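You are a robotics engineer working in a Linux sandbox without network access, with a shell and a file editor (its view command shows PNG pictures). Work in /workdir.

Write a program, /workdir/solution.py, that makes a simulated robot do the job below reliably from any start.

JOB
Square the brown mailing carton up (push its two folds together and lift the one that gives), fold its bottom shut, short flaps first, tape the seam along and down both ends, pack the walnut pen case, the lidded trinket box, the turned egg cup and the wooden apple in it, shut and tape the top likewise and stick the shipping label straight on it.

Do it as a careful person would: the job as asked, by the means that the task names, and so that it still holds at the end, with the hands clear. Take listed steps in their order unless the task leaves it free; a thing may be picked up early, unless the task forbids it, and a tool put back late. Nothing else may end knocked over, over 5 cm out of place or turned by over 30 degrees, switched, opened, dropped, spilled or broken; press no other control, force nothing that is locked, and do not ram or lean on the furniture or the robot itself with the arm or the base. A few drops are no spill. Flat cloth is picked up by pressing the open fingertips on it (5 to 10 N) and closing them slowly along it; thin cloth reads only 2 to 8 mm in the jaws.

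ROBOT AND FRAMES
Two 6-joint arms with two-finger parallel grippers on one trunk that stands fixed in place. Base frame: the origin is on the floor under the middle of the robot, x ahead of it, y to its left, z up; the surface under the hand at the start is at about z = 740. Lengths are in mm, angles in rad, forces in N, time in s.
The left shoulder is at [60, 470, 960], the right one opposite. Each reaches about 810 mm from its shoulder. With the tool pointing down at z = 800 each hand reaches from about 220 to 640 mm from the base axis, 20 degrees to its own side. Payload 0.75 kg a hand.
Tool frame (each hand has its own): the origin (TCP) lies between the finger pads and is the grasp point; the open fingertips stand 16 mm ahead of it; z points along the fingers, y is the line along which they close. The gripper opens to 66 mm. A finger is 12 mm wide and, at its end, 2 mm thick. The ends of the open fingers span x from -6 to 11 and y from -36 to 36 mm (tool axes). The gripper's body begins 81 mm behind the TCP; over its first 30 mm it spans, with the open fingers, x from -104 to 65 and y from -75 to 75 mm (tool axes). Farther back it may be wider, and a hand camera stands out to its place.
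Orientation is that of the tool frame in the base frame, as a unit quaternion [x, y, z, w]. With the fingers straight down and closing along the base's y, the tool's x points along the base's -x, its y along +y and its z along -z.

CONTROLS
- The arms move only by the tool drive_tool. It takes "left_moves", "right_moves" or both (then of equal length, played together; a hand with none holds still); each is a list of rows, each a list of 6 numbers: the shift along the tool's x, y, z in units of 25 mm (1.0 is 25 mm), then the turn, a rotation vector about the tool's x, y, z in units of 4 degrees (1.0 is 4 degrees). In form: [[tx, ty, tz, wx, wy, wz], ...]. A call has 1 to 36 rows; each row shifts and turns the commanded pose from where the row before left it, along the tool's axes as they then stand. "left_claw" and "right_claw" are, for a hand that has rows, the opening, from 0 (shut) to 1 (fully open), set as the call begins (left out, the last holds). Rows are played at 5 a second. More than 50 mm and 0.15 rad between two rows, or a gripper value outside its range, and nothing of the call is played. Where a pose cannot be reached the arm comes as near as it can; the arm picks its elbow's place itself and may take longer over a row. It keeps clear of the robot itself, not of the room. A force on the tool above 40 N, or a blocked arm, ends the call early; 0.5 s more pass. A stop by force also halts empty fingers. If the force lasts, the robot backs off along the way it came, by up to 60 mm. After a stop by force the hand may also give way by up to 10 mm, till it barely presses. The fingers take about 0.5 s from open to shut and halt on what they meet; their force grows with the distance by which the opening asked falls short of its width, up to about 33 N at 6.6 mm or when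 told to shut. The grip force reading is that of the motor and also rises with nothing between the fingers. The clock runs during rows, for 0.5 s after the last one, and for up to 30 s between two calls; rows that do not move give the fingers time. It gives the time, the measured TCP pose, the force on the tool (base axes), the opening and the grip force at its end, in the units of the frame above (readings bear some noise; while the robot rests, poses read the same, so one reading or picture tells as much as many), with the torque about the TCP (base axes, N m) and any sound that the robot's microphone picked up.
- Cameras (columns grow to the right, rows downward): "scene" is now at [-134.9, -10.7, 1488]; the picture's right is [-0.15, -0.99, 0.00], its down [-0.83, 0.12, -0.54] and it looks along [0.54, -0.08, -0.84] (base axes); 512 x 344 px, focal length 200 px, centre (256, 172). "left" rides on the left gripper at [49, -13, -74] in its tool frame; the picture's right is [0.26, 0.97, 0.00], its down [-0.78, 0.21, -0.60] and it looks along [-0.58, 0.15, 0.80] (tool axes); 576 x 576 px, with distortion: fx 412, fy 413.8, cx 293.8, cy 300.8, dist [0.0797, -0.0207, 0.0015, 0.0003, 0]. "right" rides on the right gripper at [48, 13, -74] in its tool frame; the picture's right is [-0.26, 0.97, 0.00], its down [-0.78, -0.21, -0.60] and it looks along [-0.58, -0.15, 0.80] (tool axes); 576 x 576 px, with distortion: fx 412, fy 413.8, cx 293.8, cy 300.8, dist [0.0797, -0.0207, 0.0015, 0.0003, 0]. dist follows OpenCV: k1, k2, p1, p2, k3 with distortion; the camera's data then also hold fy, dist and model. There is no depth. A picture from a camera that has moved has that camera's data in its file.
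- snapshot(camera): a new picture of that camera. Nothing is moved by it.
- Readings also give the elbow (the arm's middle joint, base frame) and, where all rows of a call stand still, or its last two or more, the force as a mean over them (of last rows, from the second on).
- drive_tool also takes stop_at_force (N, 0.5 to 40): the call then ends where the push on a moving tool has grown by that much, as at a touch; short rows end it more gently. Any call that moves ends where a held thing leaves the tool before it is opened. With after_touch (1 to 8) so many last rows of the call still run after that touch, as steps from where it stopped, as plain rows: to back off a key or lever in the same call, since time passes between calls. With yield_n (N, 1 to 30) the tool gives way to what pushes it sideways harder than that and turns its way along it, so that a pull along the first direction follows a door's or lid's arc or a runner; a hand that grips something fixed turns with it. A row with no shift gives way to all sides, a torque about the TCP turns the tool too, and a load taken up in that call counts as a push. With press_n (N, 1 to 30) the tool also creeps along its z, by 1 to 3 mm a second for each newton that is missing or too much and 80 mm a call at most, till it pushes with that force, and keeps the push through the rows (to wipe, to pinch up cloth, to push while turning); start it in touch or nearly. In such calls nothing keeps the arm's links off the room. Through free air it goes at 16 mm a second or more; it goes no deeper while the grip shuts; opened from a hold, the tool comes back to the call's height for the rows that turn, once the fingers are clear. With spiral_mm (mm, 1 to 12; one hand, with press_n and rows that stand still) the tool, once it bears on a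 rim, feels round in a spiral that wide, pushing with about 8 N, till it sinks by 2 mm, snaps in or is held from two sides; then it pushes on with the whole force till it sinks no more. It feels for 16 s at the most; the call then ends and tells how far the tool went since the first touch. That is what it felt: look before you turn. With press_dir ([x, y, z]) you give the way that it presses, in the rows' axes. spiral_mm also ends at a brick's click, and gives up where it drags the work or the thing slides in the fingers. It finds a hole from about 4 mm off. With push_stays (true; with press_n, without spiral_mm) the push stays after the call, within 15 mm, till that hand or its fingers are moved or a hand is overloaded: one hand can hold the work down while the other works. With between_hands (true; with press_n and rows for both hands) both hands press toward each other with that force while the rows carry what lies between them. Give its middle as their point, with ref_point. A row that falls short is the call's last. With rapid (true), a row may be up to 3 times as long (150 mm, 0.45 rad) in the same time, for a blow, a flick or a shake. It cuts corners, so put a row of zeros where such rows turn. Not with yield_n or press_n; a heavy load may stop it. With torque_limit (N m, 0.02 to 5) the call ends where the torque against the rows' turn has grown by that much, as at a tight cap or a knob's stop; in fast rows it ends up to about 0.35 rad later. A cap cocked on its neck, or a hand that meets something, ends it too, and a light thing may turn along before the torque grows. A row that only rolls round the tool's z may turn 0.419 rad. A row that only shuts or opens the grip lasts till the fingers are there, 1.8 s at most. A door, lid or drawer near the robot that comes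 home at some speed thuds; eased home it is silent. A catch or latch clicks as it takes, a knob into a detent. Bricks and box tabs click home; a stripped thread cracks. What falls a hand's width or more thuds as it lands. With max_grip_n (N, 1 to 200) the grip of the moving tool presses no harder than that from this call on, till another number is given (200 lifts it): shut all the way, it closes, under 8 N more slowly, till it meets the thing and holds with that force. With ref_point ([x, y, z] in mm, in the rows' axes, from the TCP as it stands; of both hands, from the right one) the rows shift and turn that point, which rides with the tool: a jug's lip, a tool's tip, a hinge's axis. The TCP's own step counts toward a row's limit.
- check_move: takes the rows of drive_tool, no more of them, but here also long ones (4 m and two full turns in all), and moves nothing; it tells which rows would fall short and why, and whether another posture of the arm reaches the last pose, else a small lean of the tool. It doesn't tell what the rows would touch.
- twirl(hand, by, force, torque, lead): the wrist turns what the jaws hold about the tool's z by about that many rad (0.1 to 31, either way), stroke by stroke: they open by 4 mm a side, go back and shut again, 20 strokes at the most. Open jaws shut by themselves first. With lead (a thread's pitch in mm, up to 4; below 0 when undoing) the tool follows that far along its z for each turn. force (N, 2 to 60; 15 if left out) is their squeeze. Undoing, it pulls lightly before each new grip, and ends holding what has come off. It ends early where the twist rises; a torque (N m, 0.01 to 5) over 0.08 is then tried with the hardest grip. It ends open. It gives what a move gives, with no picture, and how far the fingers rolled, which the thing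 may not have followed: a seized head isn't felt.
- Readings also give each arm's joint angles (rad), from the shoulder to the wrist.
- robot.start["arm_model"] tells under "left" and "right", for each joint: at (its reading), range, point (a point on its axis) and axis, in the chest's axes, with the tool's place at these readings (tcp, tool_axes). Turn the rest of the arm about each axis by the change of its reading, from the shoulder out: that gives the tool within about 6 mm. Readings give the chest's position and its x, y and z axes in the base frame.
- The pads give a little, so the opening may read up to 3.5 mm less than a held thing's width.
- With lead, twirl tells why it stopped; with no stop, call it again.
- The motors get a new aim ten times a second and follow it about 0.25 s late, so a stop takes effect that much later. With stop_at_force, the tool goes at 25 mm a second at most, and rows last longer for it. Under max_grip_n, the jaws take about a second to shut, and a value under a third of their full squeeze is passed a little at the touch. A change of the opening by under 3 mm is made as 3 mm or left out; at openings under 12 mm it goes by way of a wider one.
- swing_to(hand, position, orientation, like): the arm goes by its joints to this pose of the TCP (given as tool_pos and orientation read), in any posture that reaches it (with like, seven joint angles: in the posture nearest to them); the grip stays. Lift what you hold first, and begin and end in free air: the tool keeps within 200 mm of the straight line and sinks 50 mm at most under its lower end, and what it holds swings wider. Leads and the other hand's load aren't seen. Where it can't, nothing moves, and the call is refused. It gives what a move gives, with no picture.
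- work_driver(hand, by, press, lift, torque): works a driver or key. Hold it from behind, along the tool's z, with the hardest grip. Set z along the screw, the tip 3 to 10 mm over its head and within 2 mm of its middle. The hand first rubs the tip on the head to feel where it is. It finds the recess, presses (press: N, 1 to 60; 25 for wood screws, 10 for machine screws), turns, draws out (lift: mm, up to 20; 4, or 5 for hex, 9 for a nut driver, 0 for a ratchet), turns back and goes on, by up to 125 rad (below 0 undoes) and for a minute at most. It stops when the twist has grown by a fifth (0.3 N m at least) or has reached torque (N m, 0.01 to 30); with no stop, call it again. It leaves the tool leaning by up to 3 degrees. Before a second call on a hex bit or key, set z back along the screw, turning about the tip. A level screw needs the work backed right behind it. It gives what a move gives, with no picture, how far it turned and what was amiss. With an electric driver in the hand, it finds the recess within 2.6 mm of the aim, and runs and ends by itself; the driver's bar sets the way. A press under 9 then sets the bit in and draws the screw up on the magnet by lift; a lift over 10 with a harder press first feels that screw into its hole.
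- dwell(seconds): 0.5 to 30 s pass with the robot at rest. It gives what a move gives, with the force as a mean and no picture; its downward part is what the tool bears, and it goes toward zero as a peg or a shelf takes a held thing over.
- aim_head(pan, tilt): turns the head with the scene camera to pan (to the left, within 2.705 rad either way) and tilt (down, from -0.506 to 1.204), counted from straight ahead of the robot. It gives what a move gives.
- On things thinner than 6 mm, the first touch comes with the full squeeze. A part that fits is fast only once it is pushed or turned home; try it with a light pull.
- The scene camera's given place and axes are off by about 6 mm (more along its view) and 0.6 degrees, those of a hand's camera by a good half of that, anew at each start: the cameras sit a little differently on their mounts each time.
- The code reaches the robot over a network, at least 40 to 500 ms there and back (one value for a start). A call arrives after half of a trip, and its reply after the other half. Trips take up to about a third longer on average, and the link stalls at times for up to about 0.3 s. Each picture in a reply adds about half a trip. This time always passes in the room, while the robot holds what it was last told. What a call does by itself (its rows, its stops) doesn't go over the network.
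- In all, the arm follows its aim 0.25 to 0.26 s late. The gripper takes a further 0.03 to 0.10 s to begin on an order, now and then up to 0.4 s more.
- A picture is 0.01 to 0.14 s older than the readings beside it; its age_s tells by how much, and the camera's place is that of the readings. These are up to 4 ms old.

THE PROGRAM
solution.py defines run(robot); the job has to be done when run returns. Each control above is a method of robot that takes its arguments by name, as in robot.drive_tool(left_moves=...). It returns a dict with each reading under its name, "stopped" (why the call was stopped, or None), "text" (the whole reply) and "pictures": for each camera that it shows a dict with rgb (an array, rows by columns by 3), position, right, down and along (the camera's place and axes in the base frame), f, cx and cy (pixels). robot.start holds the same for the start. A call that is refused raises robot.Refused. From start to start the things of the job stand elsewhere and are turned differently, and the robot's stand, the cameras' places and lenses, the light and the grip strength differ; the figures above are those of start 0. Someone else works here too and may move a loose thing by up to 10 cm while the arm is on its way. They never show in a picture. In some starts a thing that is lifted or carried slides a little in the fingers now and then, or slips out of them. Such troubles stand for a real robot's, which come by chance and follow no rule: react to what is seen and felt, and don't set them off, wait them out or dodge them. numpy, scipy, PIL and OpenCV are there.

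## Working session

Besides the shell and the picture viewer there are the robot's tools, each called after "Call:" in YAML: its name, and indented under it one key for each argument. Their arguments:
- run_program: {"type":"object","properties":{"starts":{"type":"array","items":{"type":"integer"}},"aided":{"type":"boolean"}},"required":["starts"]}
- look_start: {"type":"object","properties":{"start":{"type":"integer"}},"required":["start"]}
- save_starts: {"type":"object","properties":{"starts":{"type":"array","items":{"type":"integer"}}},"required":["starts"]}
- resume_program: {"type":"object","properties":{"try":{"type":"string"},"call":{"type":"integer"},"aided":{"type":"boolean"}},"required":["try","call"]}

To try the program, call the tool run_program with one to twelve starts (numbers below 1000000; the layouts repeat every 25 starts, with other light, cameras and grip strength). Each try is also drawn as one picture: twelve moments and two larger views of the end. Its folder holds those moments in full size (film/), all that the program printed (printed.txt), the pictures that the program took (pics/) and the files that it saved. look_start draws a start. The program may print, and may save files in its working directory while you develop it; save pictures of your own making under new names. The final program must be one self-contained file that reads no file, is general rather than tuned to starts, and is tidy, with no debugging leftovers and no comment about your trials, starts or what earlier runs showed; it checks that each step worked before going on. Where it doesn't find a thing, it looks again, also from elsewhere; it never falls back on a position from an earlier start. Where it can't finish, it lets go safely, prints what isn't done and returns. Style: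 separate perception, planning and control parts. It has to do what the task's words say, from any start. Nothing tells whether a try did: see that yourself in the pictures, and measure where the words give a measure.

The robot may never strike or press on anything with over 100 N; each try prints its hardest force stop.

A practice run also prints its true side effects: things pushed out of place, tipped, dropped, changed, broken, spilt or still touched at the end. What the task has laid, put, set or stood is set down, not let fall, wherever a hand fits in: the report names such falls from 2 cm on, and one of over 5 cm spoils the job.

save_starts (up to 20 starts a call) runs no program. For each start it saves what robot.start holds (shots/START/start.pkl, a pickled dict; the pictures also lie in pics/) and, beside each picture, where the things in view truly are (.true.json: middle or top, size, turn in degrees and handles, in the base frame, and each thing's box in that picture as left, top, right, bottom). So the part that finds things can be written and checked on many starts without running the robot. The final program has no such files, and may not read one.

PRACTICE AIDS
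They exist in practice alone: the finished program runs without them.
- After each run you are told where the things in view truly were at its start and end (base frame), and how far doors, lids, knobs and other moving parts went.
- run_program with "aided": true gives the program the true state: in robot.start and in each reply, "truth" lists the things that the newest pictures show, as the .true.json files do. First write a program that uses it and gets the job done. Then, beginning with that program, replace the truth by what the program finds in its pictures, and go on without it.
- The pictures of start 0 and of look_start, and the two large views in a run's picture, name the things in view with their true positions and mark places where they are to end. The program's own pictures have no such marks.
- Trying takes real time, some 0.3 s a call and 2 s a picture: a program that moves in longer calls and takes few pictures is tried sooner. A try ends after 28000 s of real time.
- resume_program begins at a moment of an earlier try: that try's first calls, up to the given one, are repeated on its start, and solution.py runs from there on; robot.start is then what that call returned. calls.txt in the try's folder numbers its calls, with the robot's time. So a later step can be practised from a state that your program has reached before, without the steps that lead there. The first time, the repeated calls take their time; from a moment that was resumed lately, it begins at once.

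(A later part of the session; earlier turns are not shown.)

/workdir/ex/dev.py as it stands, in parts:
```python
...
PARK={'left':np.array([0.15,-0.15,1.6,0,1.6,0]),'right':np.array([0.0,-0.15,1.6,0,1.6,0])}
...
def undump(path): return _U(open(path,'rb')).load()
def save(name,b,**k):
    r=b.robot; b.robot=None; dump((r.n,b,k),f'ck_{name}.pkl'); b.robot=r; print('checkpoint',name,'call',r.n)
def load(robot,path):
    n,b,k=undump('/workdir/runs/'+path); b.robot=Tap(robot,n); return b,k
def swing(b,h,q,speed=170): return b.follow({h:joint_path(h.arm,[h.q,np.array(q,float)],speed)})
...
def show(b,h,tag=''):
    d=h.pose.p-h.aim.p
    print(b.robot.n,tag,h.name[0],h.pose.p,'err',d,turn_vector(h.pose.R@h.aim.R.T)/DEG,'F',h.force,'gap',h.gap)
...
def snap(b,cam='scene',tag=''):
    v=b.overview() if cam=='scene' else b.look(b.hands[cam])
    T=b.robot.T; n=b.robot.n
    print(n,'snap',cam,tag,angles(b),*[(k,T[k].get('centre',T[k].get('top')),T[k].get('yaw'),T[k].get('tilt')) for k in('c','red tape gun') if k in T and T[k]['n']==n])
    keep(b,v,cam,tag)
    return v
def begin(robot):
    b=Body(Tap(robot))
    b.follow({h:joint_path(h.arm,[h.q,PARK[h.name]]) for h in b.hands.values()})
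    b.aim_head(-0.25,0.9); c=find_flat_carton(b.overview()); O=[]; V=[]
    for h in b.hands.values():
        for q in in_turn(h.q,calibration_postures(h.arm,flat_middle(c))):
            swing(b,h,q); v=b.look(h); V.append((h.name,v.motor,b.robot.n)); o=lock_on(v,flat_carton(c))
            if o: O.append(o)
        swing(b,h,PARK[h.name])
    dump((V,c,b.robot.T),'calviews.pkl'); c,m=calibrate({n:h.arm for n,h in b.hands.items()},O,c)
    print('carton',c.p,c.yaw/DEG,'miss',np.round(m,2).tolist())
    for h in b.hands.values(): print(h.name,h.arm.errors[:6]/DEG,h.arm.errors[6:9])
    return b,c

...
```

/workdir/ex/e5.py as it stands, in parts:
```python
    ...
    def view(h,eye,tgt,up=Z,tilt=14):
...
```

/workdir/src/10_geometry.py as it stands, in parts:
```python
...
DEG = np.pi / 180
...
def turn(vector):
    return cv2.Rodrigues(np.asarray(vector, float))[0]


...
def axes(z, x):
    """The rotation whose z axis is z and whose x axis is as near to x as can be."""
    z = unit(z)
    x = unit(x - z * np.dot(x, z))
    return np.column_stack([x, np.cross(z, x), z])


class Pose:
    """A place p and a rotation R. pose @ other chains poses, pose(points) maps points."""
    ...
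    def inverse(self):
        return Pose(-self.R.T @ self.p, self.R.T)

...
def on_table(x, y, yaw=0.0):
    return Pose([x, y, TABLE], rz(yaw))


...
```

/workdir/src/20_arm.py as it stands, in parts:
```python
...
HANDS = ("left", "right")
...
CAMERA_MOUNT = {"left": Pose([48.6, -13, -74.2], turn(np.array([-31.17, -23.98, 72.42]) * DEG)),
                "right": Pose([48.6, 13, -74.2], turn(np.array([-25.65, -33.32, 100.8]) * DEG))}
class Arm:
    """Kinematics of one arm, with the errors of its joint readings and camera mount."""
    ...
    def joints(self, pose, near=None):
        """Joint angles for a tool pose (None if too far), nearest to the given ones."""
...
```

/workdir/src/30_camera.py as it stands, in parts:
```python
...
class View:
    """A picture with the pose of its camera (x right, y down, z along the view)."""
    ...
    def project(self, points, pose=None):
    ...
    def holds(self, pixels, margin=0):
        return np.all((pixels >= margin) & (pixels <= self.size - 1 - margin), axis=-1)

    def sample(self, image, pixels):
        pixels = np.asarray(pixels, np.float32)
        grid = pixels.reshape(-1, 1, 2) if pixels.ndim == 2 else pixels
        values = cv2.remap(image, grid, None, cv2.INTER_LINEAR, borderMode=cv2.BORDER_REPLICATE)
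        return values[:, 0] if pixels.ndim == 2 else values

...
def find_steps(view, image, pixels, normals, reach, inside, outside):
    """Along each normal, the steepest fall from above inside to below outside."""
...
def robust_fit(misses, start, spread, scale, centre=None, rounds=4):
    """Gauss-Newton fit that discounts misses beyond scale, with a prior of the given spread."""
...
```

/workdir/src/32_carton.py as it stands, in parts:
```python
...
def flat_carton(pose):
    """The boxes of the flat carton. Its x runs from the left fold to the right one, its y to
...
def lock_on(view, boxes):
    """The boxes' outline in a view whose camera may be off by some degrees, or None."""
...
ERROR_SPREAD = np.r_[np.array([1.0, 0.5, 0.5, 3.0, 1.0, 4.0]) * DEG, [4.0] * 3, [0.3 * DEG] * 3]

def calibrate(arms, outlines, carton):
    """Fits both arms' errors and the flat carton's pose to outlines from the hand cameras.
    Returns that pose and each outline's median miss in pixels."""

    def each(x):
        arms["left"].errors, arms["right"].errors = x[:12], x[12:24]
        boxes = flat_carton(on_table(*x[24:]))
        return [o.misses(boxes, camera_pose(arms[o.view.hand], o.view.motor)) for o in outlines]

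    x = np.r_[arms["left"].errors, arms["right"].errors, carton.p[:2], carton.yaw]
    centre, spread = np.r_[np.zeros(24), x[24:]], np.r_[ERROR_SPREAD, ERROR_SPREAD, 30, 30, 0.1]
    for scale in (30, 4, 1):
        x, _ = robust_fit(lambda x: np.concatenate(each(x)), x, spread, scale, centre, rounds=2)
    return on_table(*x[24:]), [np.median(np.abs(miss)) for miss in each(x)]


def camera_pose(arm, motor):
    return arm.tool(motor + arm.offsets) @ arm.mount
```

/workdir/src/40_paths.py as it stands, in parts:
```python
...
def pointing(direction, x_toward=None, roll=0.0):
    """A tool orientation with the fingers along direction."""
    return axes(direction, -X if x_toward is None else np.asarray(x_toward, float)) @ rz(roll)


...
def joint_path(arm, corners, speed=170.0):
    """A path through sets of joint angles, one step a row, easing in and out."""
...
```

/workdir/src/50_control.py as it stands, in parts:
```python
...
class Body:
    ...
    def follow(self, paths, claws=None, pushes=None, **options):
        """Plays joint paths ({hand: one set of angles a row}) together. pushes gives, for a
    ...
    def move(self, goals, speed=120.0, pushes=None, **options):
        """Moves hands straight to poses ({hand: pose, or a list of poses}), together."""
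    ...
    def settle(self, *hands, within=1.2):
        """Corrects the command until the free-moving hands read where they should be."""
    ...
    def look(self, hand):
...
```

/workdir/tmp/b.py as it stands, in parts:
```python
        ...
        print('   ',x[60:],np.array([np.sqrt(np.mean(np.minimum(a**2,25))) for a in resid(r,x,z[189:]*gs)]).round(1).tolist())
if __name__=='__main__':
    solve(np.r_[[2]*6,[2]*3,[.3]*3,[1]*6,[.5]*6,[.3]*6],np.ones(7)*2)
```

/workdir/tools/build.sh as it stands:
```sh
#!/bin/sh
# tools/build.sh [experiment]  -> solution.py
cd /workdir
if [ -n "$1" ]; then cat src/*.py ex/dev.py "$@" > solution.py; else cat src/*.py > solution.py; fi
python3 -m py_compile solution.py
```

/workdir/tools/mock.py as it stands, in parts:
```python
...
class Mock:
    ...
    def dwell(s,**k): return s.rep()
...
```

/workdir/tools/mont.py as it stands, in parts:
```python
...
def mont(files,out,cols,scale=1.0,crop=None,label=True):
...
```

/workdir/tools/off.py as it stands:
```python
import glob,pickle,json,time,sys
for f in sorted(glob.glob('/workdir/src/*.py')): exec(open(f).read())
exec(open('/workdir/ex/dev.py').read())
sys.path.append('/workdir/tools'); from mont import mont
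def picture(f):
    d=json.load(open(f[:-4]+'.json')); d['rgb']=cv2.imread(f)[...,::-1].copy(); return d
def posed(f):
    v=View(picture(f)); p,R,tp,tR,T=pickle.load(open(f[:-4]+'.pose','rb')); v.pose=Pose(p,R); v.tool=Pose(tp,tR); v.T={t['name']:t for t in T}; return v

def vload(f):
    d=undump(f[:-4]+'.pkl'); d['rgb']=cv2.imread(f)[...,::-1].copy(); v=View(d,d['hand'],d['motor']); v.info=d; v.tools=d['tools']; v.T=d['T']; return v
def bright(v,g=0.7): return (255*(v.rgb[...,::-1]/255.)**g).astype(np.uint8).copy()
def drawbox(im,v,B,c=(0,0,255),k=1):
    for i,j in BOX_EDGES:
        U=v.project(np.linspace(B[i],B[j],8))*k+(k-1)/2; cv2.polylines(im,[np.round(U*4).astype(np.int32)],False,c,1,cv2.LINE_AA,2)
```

View /workdir/tmp/m.png

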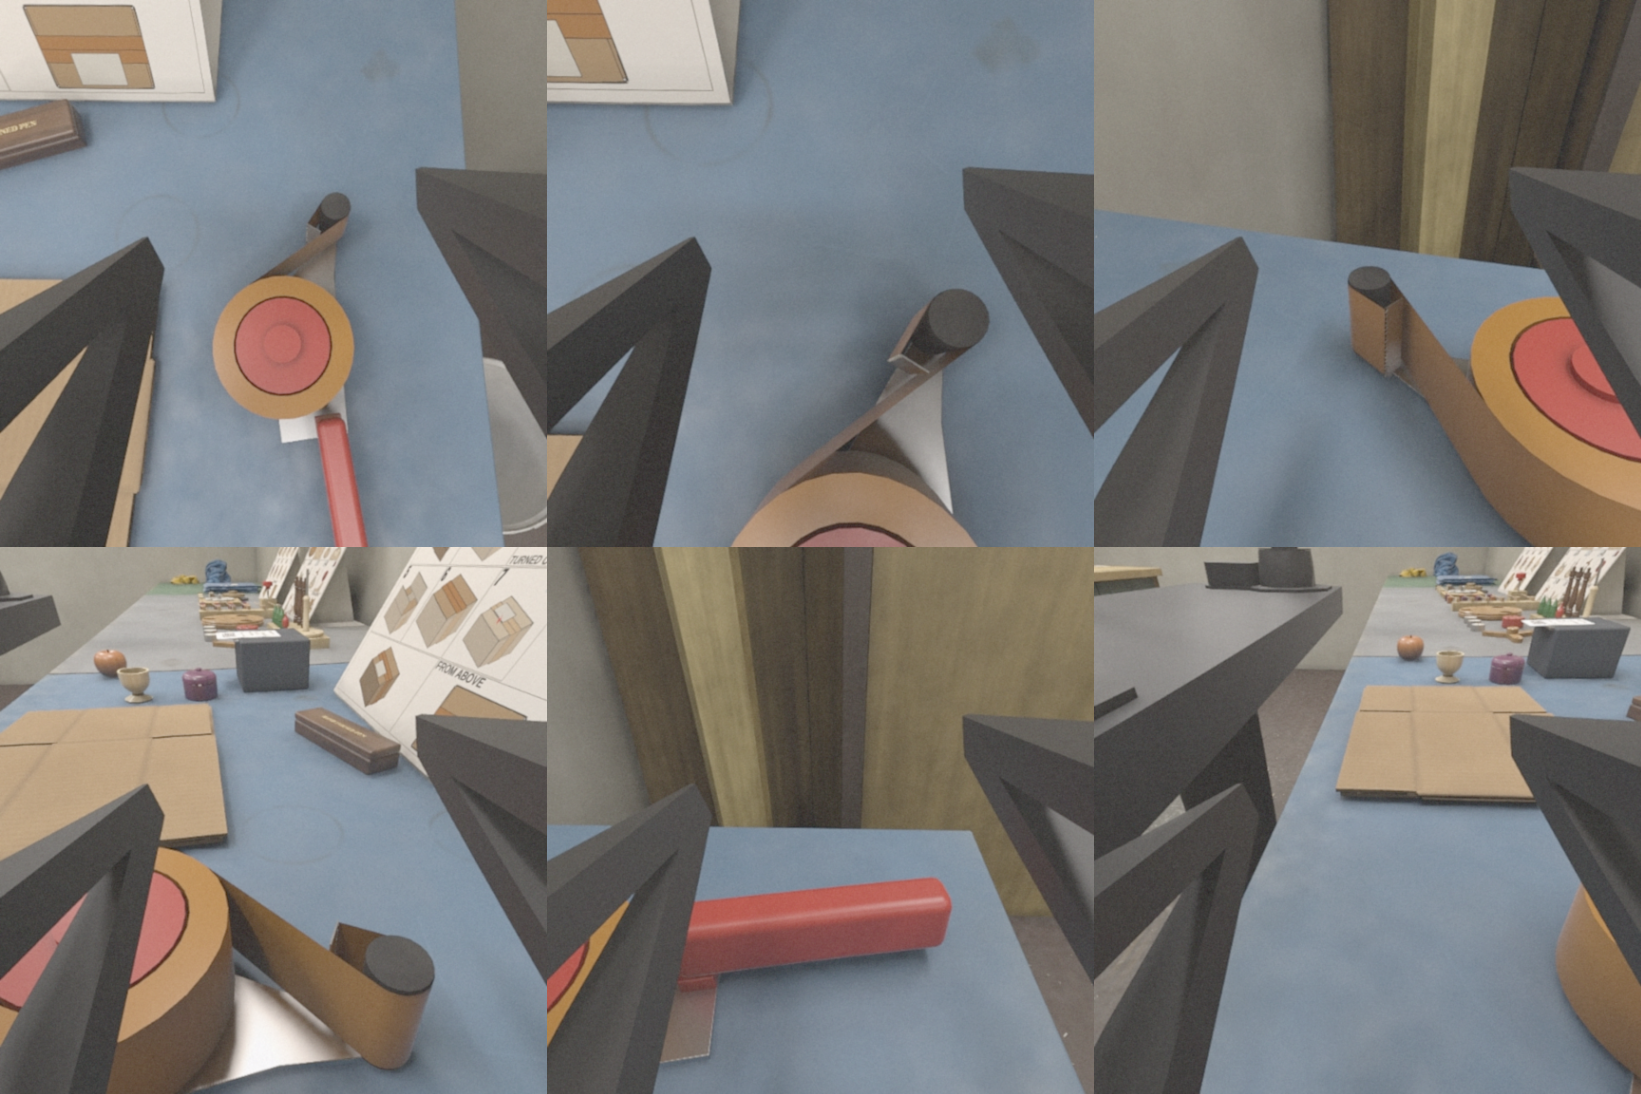

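```bash
cd /workdir && cat > tmp/a.py <<'EOF'
exec(open('/workdir/tools/off.py').read())
out=[]
for h in ('left','right'):
    fs=sorted(glob.glob('runs/012_start4/pics/*_%s.png'%h))[1:9]
    M=np.max([cv2.imread(f) for f in fs],axis=0)
    v=View(picture(fs[0])); v.pose=CAMERA_MOUNT[h]
    for s in (-1,1):
        u=v.project([4,33*s,16]).astype(int); k=5
        im=cv2.resize((255*(M[u[1]-35:u[1]+55,u[0]-45:u[0]+45]/255.)**.5).astype(np.uint8),None,fx=k,fy=k,interpolation=cv2.INTER_CUBIC)
        for p in ([-0.5,33*s,16],[8.5,33*s,16],[-0.5,35*s,16],[8.5,35*s,16],[0,33*s,0]):
            w=(v.project(p)-u+[45,35]+.5)*k; cv2.circle(im,tuple(w.astype(int)),3,(0,0,255),-1)
        out.append(im)
mont(out,'tmp/m.png',4,0.85)
EOF
python3 tmp/a.py
```

```text
(no output)
```

View /workdir/tmp/m.png

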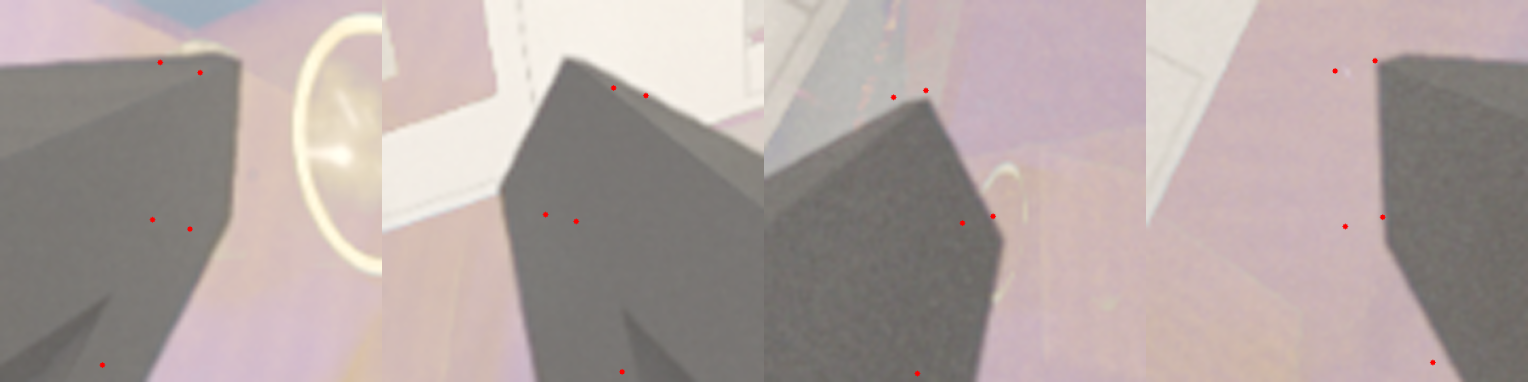

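```bash
cd /workdir && cat > tmp/fing.py <<'EOF'
exec(open('/workdir/tools/off.py').read())
# params: x0,x1 (tip), x2 (inner edge at z=-10), x3,y3 (outer edge at z=-10), yt (outer tip y)
def model(m):
    x0,x1,x2,x3,y3,yt=m; P=[];D=[]
    for s in (-1,1):
        for a,b,n in (([x0,33*s,16],[x1,33*s,16],8),([x1,33*s,16],[x2,33*s,-4],10),([x0,yt*s,16],[x3,y3*s,-4],10)):
            a=np.array(a);b=np.array(b)
            for t in np.linspace(.15,.85,n): P.append(a+(b-a)*t); D.append((b-a)*0.01)
    return np.array(P),np.array(D)
def cam(h,e): n=CAMERA_MOUNT[h]; return Pose(n.p+e[:3],turn(e[3:])@n.R)
def snapit(v,img,h,e,m,reach):
    P,D=model(m); c=cam(h,e); u=v.project(P,c); a=v.project(P+D,c)-u; n=a[:,::-1]*[1,-1]/np.linalg.norm(a,axis=1)[:,None]
    inner=v.project(np.column_stack([np.full(len(P),4.),np.sign(P[:,1])*36,P[:,2]-8]),c)
    n*=np.sign(np.sum((u-inner)*n,1))[:,None]
    u2,f=find_steps(v,img,u,n,reach,0.3,-0.2)
    return u2,n,f
m=np.array([-0.5,8.5,14,-6,42,35]); data=[]
for s in range(25):
  for h in HANDS:
    v=View(picture('shots/%d/pics/000_%s.png'%(s,h))); g=v.smooth.max(axis=2)
    core=v.project([[4,-40,-6],[4,40,-6]],CAMERA_MOUNT[h]); lv=np.median(v.sample(g,core))
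    img=np.clip(1-(g-lv)/(0.45*lv+10),-1,1).astype(np.float32)
    data.append([v,img,h,np.zeros(6),s])
sp=np.array([4,4,4,.005,.005,.005])
for it,reach in enumerate((24,16,8,5,3,3)):
    obs=[]
    for d in data:
        v,img,h,e,s=d; u,n,f=snapit(v,img,h,e,m,reach)
        if f.sum()<36: continue
        r=lambda e,m=m,v=v,h=h,u=u,n=n,f=f: np.sum((v.project(model(m)[0],cam(h,e))-u)*n,1)[f]
        d[3],_=robust_fit(r,e,sp,reach/4,np.zeros(6)); obs.append((d,r))
    # joint fit of shape
    def allr(x):
        return np.concatenate([np.r_[r(x[6+6*k:12+6*k],x[:6]),0.5*x[6+6*k:12+6*k]/sp] for k,(d,r) in enumerate(obs)])
    x=np.r_[m,np.concatenate([d[3] for d,r in obs])]
    from scipy.sparse import lil_matrix
    S=lil_matrix((len(allr(x)),len(x))); i=0
    for k,(d,r) in enumerate(obs):
        L=len(r(d[3]))+6; S[i:i+L,:6]=1; S[i:i+L,6+6*k:12+6*k]=1; i+=L
    x=least_squares(allr,x,jac_sparsity=S,loss='cauchy',f_scale=max(reach/5,.5),x_scale=np.r_[np.ones(6),np.tile(sp,len(obs))/4],max_nfev=15).x
    m=x[:6]
    for k,(d,r) in enumerate(obs): d[3]=x[6+6*k:12+6*k]
    print(reach,len(obs),np.round(m,2).tolist(),np.median(np.abs(allr(x))))
E=np.array([d[3] for d,r in obs]); print(E[:,:3].mean(0),E[:,:3].std(0),E[:,3:].std(0)/DEG)
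for d,r in obs:
    if d[4] in (4,2,19): print(d[4],d[2],d[3][:3],d[3][3:]/DEG,np.median(np.abs(r(d[3],m))))
for h in HANDS:
    E=np.array([d[3] for d,r in obs if d[2]==h]); print(h,len(E),E[:,:3].mean(0),(E[:,:3]@CAMERA_MOUNT[h].R).std(0))
EOF
time python3 tmp/fing.py
```

```text
24 35 [-3.53, 9.0, 15.03, -10.23, 37.09, 33.88] 0.778263593488246
16 40 [-1.87, 8.66, 15.58, -9.0, 35.09, 33.09] 0.6227425262419277
8 40 [-1.27, 8.52, 15.7, -8.38, 34.74, 32.81] 0.3252078622112786
5 40 [-0.67, 8.47, 15.75, -7.88, 34.45, 32.53] 0.25012961133048023
3 40 [-0.79, 8.42, 15.86, -7.8, 34.41, 32.57] 0.2293438878464419
3 40 [-0.84, 8.42, 15.91, -7.79, 34.39, 32.59] 0.23059736013610926
[ 0.3  0.  -0.7] [2.4 1.8 3.9] [0.1 0.  0.2]
2 left [ 3.5 -1.8 -2.5] [ 0.1  0.  -0.1] 0.1598465224252105
2 right [-1.1 -2.2  0.8] [-0.  -0.   0.1] 0.23793915512441227
4 left [ 2.  -0.3 -7.8] [ 0.1 -0.  -0.2] 0.21316487096096084
4 right [-1.4 -1.5  3.3] [-0.1 -0.   0.2] 0.16349801953383813
19 left [0.2 3.5 2.3] [ 0.1  0.  -0.3] 0.2772261519804039
left 22 [ 0.1 -0.  -0.7] [1.6 2.  4.6]
right 18 [ 0.4  0.1 -0.6] [1.9 1.4 3.8]
real	0m17.417s
user	0m17.077s
sys	0m0.430s
```

```bash
cd /workdir && python3 - <<'EOF'
s=open('src/32_carton.py').read()
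old=s[s.index('def calibrate('):s.index('def camera_pose')]
new='''class Fingertips:
    """The outline of a hand's open fingertips in its own camera, which tells how that is mounted."""

    EDGES = (([-0.8, 33, 16], [8.4, 33, 16]), ([8.4, 33, 16], [15.9, 33, -4]),
             ([-0.8, 32.6, 16], [-7.8, 34.4, -4]))

    def __init__(self, views):
        self.view, self.hand = views[0], views[0].hand
        ends = np.array([np.array(edge) * [1, side, 1] for side in (-1, 1) for edge in self.EDGES])
        shares = np.linspace(0.15, 0.85, 9)[None, :, None]
        self.points = (ends[:, :1] * (1 - shares) + ends[:, 1:] * shares).reshape(-1, 3)
        ahead = self.points + 0.01 * np.repeat(ends[:, 1] - ends[:, 0], 9, axis=0)
        inner = self.points * [0, 1.1, 1] + [4, 0, -8]
        brightest = np.max([view.smooth.max(axis=2) for view in views], axis=0)
        probe = Arm(self.hand)
        core = self.view.project([[4, -40, -6], [4, 40, -6]], probe.mount)
        level = np.median(self.view.sample(brightest, core))
        dark = np.clip(1 - (brightest - level) / (0.45 * level + 10), -1, 1).astype(np.float32)

        def misses(mount_errors):
            probe.errors[6:] = mount_errors
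            return self.misses(probe)

        for reach in (28, 16, 8, 4, 3):
            pixels = self.view.project(self.points, probe.mount)
            along = self.view.project(ahead, probe.mount) - pixels
            normals = along[:, ::-1] * [1, -1] / np.linalg.norm(along, axis=1)[:, None]
            outward = pixels - self.view.project(inner, probe.mount)
            self.normals = normals * np.sign(np.sum(outward * normals, axis=1))[:, None]
            self.pixels, self.found = find_steps(self.view, dark, pixels, self.normals, reach, 0.3, -0.2)
            misses(robust_fit(misses, probe.errors[6:], ERROR_SPREAD[6:], reach / 4, np.zeros(6))[0])

    def misses(self, arm):
        gap = self.view.project(self.points, arm.mount) - self.pixels
        return np.sum(gap * self.normals, axis=1) * self.found


def calibrate(arms, outlines, fingertips, carton):
    """Fits both arms' errors and the flat carton's pose to outlines from the hand cameras.
    Returns that pose and each outline's median miss in pixels."""

    def each(x):
        arms["left"].errors, arms["right"].errors = x[:12], x[12:24]
        boxes = flat_carton(on_table(*x[24:]))
        return ([o.misses(boxes, camera_pose(arms[o.view.hand], o.view.motor)) for o in outlines]
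                + [tips.misses(arms[tips.hand]) for tips in fingertips])

    x = np.r_[arms["left"].errors, arms["right"].errors, carton.p[:2], carton.yaw]
    centre, spread = np.r_[np.zeros(24), x[24:]], np.r_[ERROR_SPREAD, ERROR_SPREAD, 30, 30, 0.1]
    for scale in (30, 4, 1):
        x, _ = robust_fit(lambda x: np.concatenate(each(x)), x, spread, scale, centre, rounds=2)
    return on_table(*x[24:]), [np.median(np.abs(miss)) for miss in each(x)]


'''
open('src/32_carton.py','w').write(s.replace(old,new))
s=open('ex/dev.py').read()
s=s.replace("O=[]; V=[]","O=[]; V=[]; F=[]").replace("    for h in b.hands.values():\n        for q in in_turn","    for h in b.hands.values():\n        W=[]\n        for q in in_turn").replace("v=b.look(h); V.append","v=b.look(h); W.append(v); V.append").replace("        swing(b,h,PARK[h.name])\n    dump","        swing(b,h,PARK[h.name]); F.append(Fingertips(W))\n    dump").replace("},O,c)","},O,F,c)")
open('ex/dev.py','w').write(s)
EOF
cat > tmp/cal2.py <<'EOF'
exec(open('/workdir/tools/off.py').read())
run=sys.argv[1]
V,c,T=undump(run+'/calviews.pkl'); arms={h:Arm(h) for h in HANDS}; O=[];F=[]
for h in HANDS:
    fs=sorted(glob.glob(run+'/pics/*_%s.png'%h))[1:9]; W=[]
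    for f,(hh,motor,n) in zip(fs,[x for x in V if x[0]==h]):
        v=View(picture(f),h,motor); v.pose=camera_pose(arms[h],motor); W.append(v); o=lock_on(v,flat_carton(c))
        if o: O.append(o)
    F.append(Fingertips(W))
for FF in ([],F):
    for a in arms.values(): a.errors=np.zeros(12)
    t=time.time(); c2,m=calibrate(arms,O,FF,c); print(c2.p,c2.yaw/DEG,np.round(m,2).tolist(),time.time()-t)
    for a in arms.values(): print(a.errors[:6]/DEG,a.errors[6:9],a.errors[9:]/DEG)
print(T['c'])
# per-view free camera pose in the TRUE carton frame against the calibrated one
tc=on_table(*T['c']['centre'][:2],T['c']['yaw']*DEG)
for o in O:
    g=camera_pose(arms[o.view.hand],o.view.motor); B=flat_carton(tc)
    x,sd=robust_fit(lambda x:o.misses(B,Pose(g.p+x[:3],turn(x[3:])@g.R)),np.zeros(6),[50]*3+[.2]*3,3,rounds=8)
    print(o.view.hand[0],o.view.motor/DEG,g.p,'d',x[:3],x[3:]/DEG,'sd',sd[:3])
EOF
python3 tmp/cal2.py runs/012_start4
```

```text
[ 412.5 -147.6  740. ] -89.28172859342011 [0.28, 0.21, 0.4, 0.19, 0.26, 0.29, 0.26, 0.26, 0.39, 0.29, 0.47, 0.29, 0.22, 0.36, 0.52, 0.3] 0.32637691497802734
[-0.8  0.3 -0.3  0.3  0.2  2.8] [  3.7  -0.4 -10.9] [ 0.3  0.2 -0. ]
[ 0.9  0.5 -0.7 -1.  -2.3 -0.7] [-1.6 -1.2  2.6] [ 0.1  0.2 -0. ]
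[ 413.5 -148.7  740. ] -89.34486745993772 [0.28, 0.24, 0.54, 0.21, 0.45, 0.37, 0.3, 0.28, 0.4, 0.25, 0.43, 0.32, 0.23, 0.34, 0.56, 0.29, 1.65, 0.27] 0.33775973320007324
[-0.8  0.2 -0.3  0.3  0.1  2.4] [ 2.3 -0.2 -9.7] [ 0.2  0.3 -0.2]
[ 0.7  0.5 -0.7 -1.  -2.3 -1.1] [-1.5 -1.   2.9] [0.1 0.1 0.3]
{'name': 'brown mailing carton', 'centre': [405.0, -150.0, 742.0], 'size': [210.0, 101.0, 4.0], 'yaw': -90.0, 'tilt': 0, 'foot_top_z': [740.0, 743.0], 'n': 38}
l [42.4 52.7 51.8 65.6 80.3 16.9] [ 380.1   21.2 1001.9] d [-6.1 -0.3  0.7] [ 0.   0.1 -0.6] sd [1.9 0.6 0.8]
l [ 33.5  21.  107.   69.5  73.7 -29.2] [ 297.   182.5 1001.6] d [-3.5  1.7  1. ] [-0.1  0.4 -0.6] sd [1.8 0.8 1.6]
l [ 55.8  32.8  79.6 -39.3  22.7 -82.8] [ 453.6   44.2 1008.6] d [-6.2 -1.   0.5] [ 0.1 -0.  -0.6] sd [1.9 0.7 0.8]
l [ 83.9  51.5  51.6 -77.4  70.7 -72.2] [ 254.4  -88.5 1043.9] d [ 3.3  3.1 12.6] [ 0.   2.4 -0.5] sd [20.8 35.3 19.4]
l [ 81.1  56.9  34.6 -53.2  91.4 -44.4] [ 254.5  -38.  1016.7] d [-8.4 -1.4  1.6] [ 0.1  0.1 -0.4] sd [1.6 1.7 2. ]
l [ 83.2  12.5 121.7 -84.   59.2   7.2] [223.6 160.6 992.9] d [-4.6  3.   0.4] [-0.1  0.2 -0.6] sd [1.2 0.9 2.2]
l [ 75.5  45.8  58.  -14.   23.3 132.4] [ 212.4 -179.9 1014.1] d [-10.   -1.2   0.5] [ 0.2 -0.1 -0.5] sd [4.8 8.7 5.3]
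l [ 41.8  60.8  33.4  70.6  52.  107.3] [ 523.6  -42.8 1041.7] d [-5.5 -8.2  0.8] [ 0.5  0.2 -1. ] sd [2.2 2.9 1.6]
r [ 74.7  12.4 111.8 -53.   95.  -29.8] [ 241.2 -211.7 1048.4] d [-9.7 -0.7  0.2] [ 0.2  0.  -0.7] sd [1.2 2.5 1. ]
r [ 58.8 -13.2 136.  -77.2  48.7 -70.7] [ 320.  -259.3 1081.1] d [-8.7 -2.2 -0.2] [ 0.2  0.1 -0.5] sd [5.5 2.9 3. ]
r [ 15.9  25.4  76.5  -7.1  89.2 -97.3] [ 516.3 -402.5 1024.8] d [-11.3  -3.8  -1. ] [ 0.3 -0.  -0.6] sd [1.4 0.9 1.5]
r [  86.9   52.2   43.4  -76.3  106.7 -130. ] [ 219.9   88.2 1080.3] d [-6.8  1.1 -0.8] [ 0.  -0.2 -0.6] sd [1.7 1.  2.6]
r [  1.7 -10.3 147.6  75.5  65.3  -4. ] [ 256.2 -328.4 1015.1] d [-10.4  -0.1   0.1] [ 0.1  0.  -0.6] sd [3.7 5.2 1.9]
r [ 55.9   1.3 110.3   8.2  57.5  77.7] [ 219.  -117.3 1030.5] d [-9.3  0.2 -0.8] [ 0.2 -0.2 -0.6] sd [1.1 1.7 1.7]
r [24.4 32.1 63.3 36.9 85.9 98. ] [ 498.2 -142.6 1075.4] d [-13.9  -4.4   2.3] [ 0.2 -0.9 -0.7] sd [4. 2. 2.]
r [-19.7  23.  108.1  77.5  69.8  98.9] [ 536.7 -507.9  984.4] d [-13.2  -3.3  -0.1] [ 0.1 -0.1 -0.6] sd [1.4 0.5 1.9]
```

```bash
cd /workdir
cat > tmp/a.py <<'EOF'
exec(open('/workdir/tools/off.py').read())
W=on_table(412.5,-147.6,-89.28*DEG)@on_table(405,-150,-90*DEG).inverse()
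G=W@on_table(434,-526,10*DEG); print(G.p,G.yaw/DEG)
def ortho(v,P,x0,x1,y0,y1,k,step=10):
    x,y=np.meshgrid(np.arange(x0,x1,1/k),np.arange(y1,y0,-1/k))
    U=v.project(P(np.stack([x,y,0*x],-1))); im=v.sample(bright(v,0.55),U); im[~v.holds(U)]=0
    for a in range(int(np.ceil(x0/step))*step,x1,step):
        for c in range(int(np.ceil(y0/step))*step,y1,step): cv2.circle(im,(int((a-x0)*k),int((y1-c)*k)),1,(0,255,255),-1)
        if a%(2*step)==0: cv2.putText(im,str(a),(int((a-x0)*k)-8,10),0,.35,(255,255,255),1)
    for c in range(int(np.ceil(y0/step))*step,y1,step): cv2.putText(im,str(c),(0,int((y1-c)*k)+3),0,.35,(255,255,255),1)
    return im
if __name__=='__main__':
  v=lambda n:vload('runs/012_start4/v/%03d_right.png'%n)
  a=ortho(v(40),G@Pose([0,0,53]),-170,170,-75,75,3)
  b=ortho(v(42),G@Pose([0,0,54]),70,165,-70,5,6)
  c=ortho(v(46),G@Pose([0,0,54]),70,165,-70,5,6)
  cv2.imwrite('tmp/m.png',np.vstack([np.pad(a,((0,0),(0,120),(0,0))),np.hstack([b,c])]))
EOF
python3 tmp/a.py; sed -n '/^def ortho/,/return im/p' tmp/a.py >> tools/off.py
```

```text
[ 446.2 -523.2  740. ] 10.719999999999994
```

View /workdir/tmp/m.png

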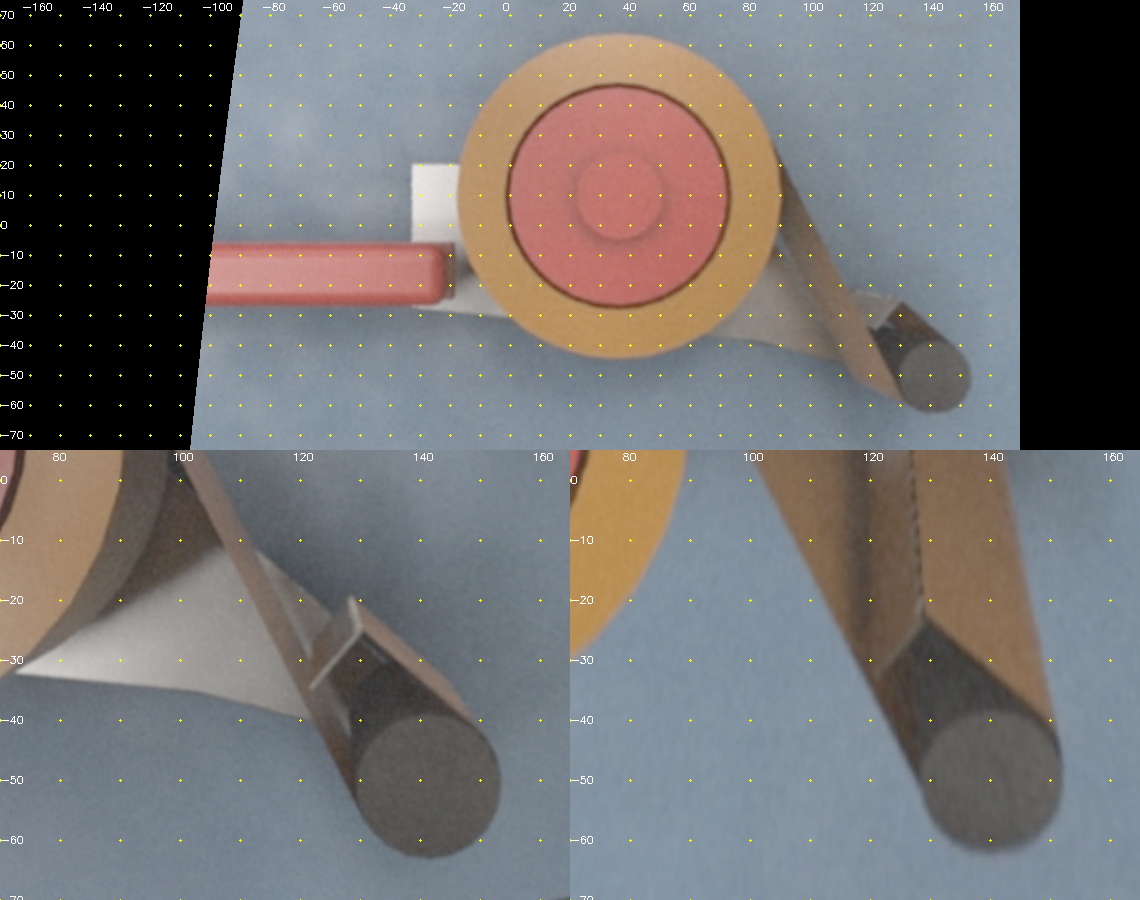

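```bash
cd /workdir
cat > tmp/a.py <<'EOF'
exec(open('/workdir/tools/off.py').read())
ims=[]
for s in range(25):
    T={}
    for f in glob.glob('shots/%d/pics/*.true.json'%s):
        d=json.load(open(f)); d=d if isinstance(d,list) else d['things']
        for t in d: T[t['name']]=t
    k=0.27; im=np.full((int(720*k),int(1150*k),3),255,np.uint8)
    px=lambda P:np.round(np.stack([(350-np.asarray(P)[...,1])*k,(850-np.asarray(P)[...,0])*k],-1)).astype(np.int32)
    v=View(picture('shots/%d/pics/000_scene.png'%s))
    x,y=np.meshgrid(850-np.arange(im.shape[0])/k,350-np.arange(im.shape[1])/k,indexing='ij')
    U=v.project(np.stack([x,y,x*0+740],-1)); blue=v.sample(v.warmth,U)<-0.05; im[blue&v.holds(U)]=(255,230,215)
    for n,t in T.items():
        if 'size' not in t or 'inside' in n: continue
        P=on_table(*t['centre'][:2],t['yaw']*DEG); a,c=t['size'][:2]
        if n=='brown mailing carton': Q=P([[-105,-121,0],[245,-121,0],[245,121,0],[-105,121,0]]); col=(60,120,180)
        elif 'gun' in n:
            cv2.circle(im,tuple(px(P([36,9.5,0]))),int(54*k),(0,0,255),1); Q=P([[-153,-17,0],[30,-17,0],[141,-50,0],[30,-17,0]]); col=(0,0,255)
        elif 'label' in n: Q=P([[-60,-25,0],[60,-25,0],[60,95,0],[30,95,0],[-60,95,0]]); col=(0,0,0)
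        else: Q=P(np.array([[-a,-c,0],[a,-c,0],[a,c,0],[-a,c,0]])/2); col=(0,130,0)
        cv2.polylines(im,[px(Q)],True,col,1,cv2.LINE_AA)
    for yy in(470,-470): cv2.circle(im,tuple(px([150,yy])),3,0,-1)
    for xx in (200,400,600):
        for yy in range(-600,301,200): cv2.circle(im,tuple(px([xx,yy])),1,(0,0,0) if yy else (255,0,255),-1)
    cv2.putText(im,str(s),(3,14),0,.5,0,1); im[0]=0; im[:,0]=0; ims.append(im)
mont(ims,'tmp/m.png',5)
EOF
python3 tmp/a.py
```

```text
(no output)
```

View /workdir/tmp/m.png

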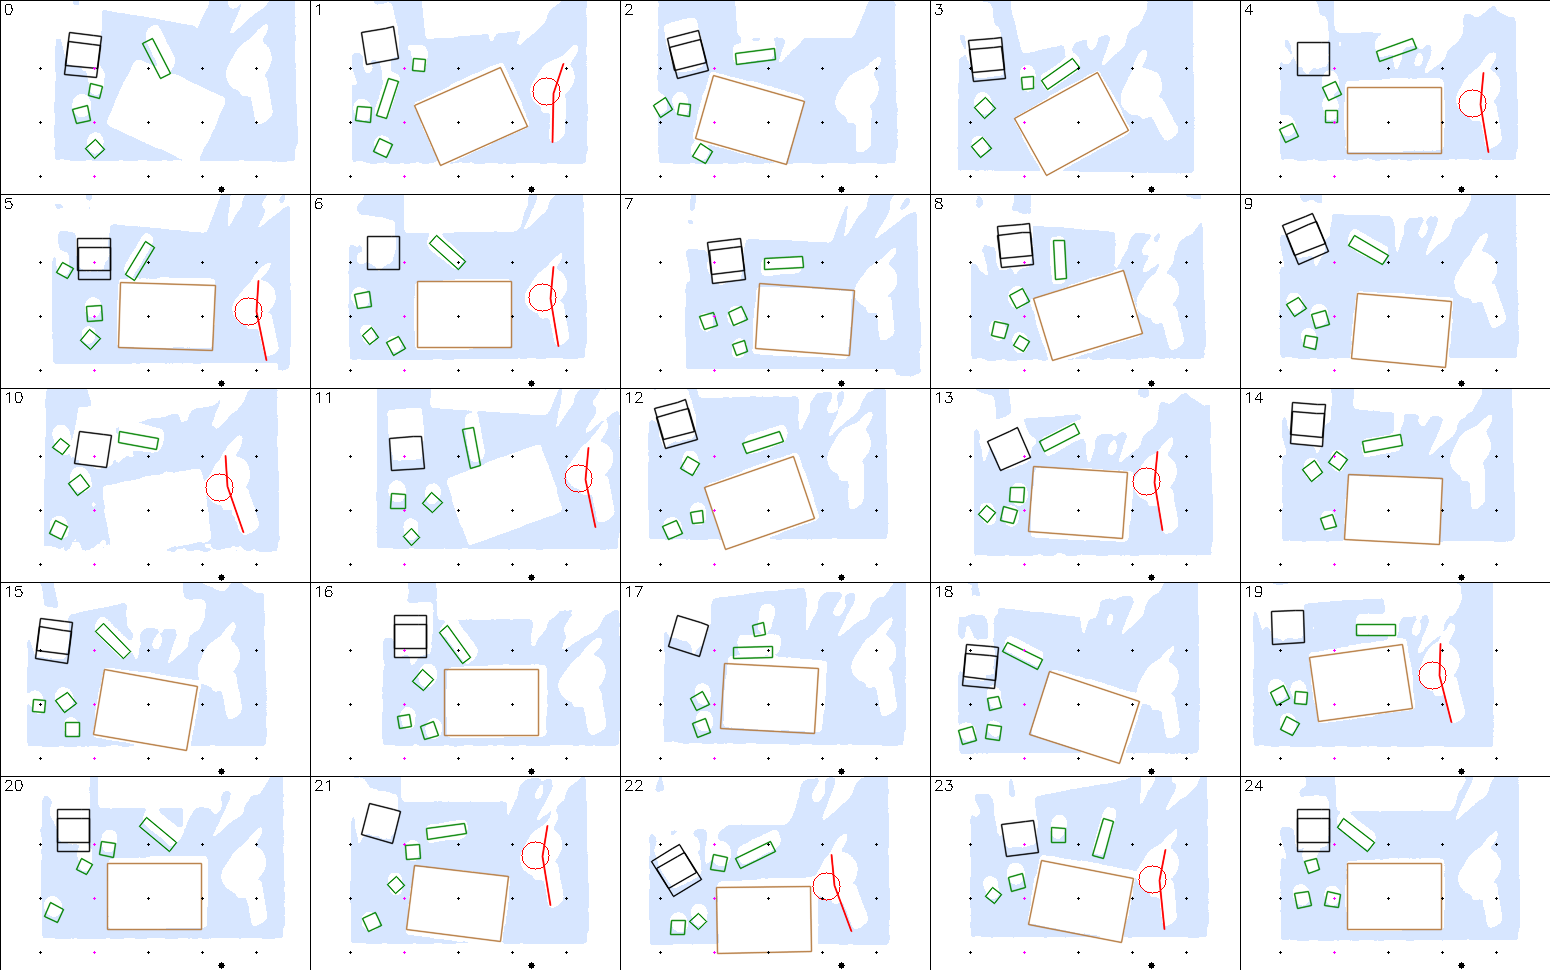

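```bash
cd /workdir && cat > tmp/a.py <<'EOF'
exec(open('/workdir/tools/off.py').read())
ims=[bright(View(picture('runs/010_start4/pics/%03d_left.png'%n)),0.5) for n in (71,74,77)]
mont(ims,'tmp/m.png',3,0.9)
EOF
python3 tmp/a.py
```

```text
(no output)
```

View /workdir/tmp/m.png

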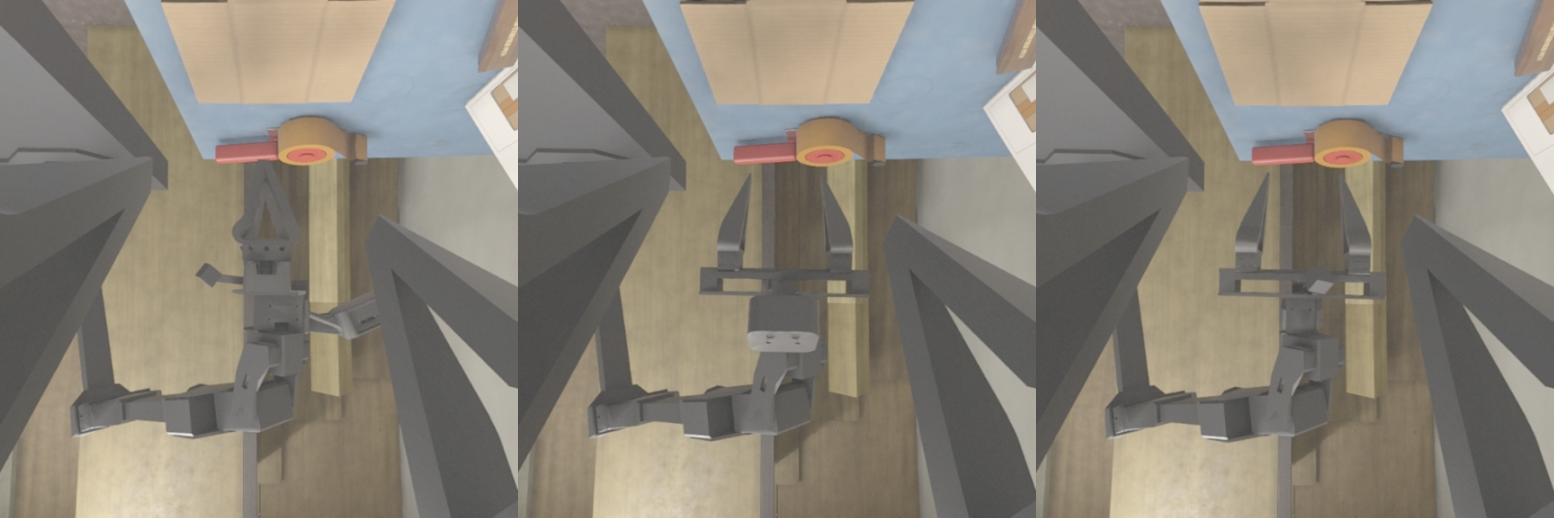

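```bash
cd /workdir && cat > tmp/a.py <<'EOF'
exec(open('/workdir/tools/off.py').read())
ims=[]
for n,m in ((71,56),(74,58),(77,60)):
    v=View(picture('runs/010_start4/pics/%03d_left.png'%n)); d=pickle.load(open('runs/010_start4/pics/%03d_left.pose'%m,'rb')); v.pose=Pose(d[0],d[1])
    P=Pose([400,-150,950],np.column_stack([-X,Z,Y]))
    ims.append(ortho(v,P,-130,130,-30,270,2,20))
mont(ims,'tmp/m.png',3,1)
EOF
python3 tmp/a.py && echo ok
```

```text
ok
```

View /workdir/tmp/m.png

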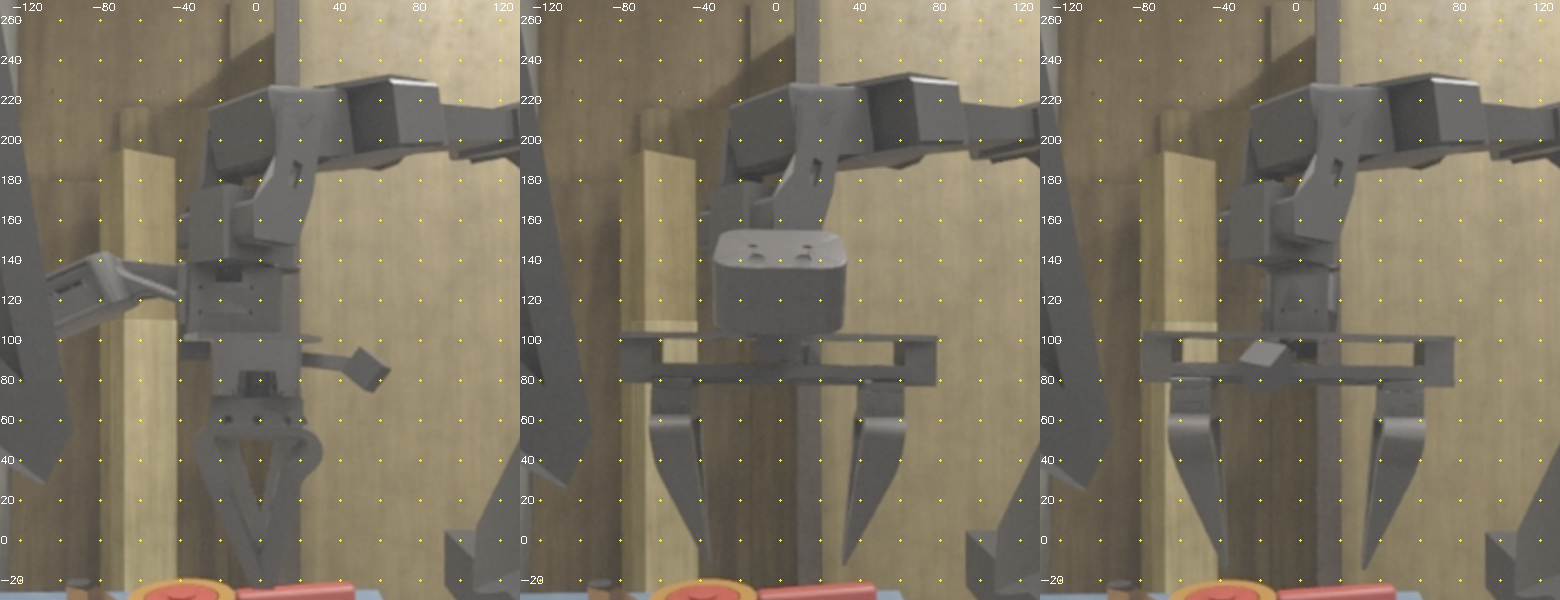

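```bash
cd /workdir
cat >> ex/dev.py <<'EOF'

def tipat(p,R,side=0,gap=66,x=3.8,z=16): return Pose(np.array(p,float)-R@np.array([x,side*gap/2,z]),R)
DOWN=pointing(-Z)
EOF
cat > ex/e6.py <<'EOF'
def run(robot):
    b,k=load(robot,'012_start4/ck_cal.pkl'); c=k['c']; L,R=b.left,b.right
    u,w=c.R[:,0],c.R[:,1]   # u: to the right fold, w: to the top flaps
    def left(tilt,out=4,up=2): return tipat(c([-106-out,12,up]),axes(-Z*np.cos(tilt*DEG)+u*np.sin(tilt*DEG),u),x=8.4)
    def right(th,out=0,up=0):
        t=np.interp(th,[0,40,100],[20,20,40])*DEG; Rm=axes(-Z*np.cos(t)-u*np.sin(t),-w)
        corner=c([105+142*np.cos(th*DEG)+out,0,2+142*np.sin(th*DEG)+up])
        depth=np.interp(th,[2,10,40,100],[5,12,18,25])
        return tipat(corner,Rm,-1,z=16-depth)
    b.follow({L:joint_path(L.arm,[L.q,L.arm.joints(left(25,up=120),L.q)]),R:joint_path(R.arm,[R.q,R.arm.joints(right(2,8,120),R.q)])})
    b.move({L:left(25,up=15),R:right(2,8,15)}); b.settle(L,R)
    b.move({L:left(25),R:right(2,8)},40); show(b,L); show(b,R); snap(b,'left'); snap(b,'right')
    b.move({L:left(25,0),R:right(2)},20,pushes={L:3*u,R:-3*u}); show(b,L); show(b,R); snap(b)
    last=2
    for th in (10,25,45,65,80):
        ths=np.linspace(last,th,5)[1:]; last=th; f=np.interp(th,[10,45],[3,1])
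        b.move({L:[left(np.interp(t,[40,80],[25,28]),0) for t in ths],R:[right(t) for t in ths]},40,pushes={L:f*u,R:-f*u}); show(b,L); show(b,R,th); snap(b)
    save('sq80',b,c=c)
    b.move({R:[right(80,30,20),right(80,60,100)]},40,pushes={R:0*u}); snap(b); b.robot.dwell(seconds=5); snap(b)
EOF
tools/build.sh ex/e6.py && python3 tools/mock.py
```

```text
checkpoint sq80 call 59
mock ok, time 22.0
```

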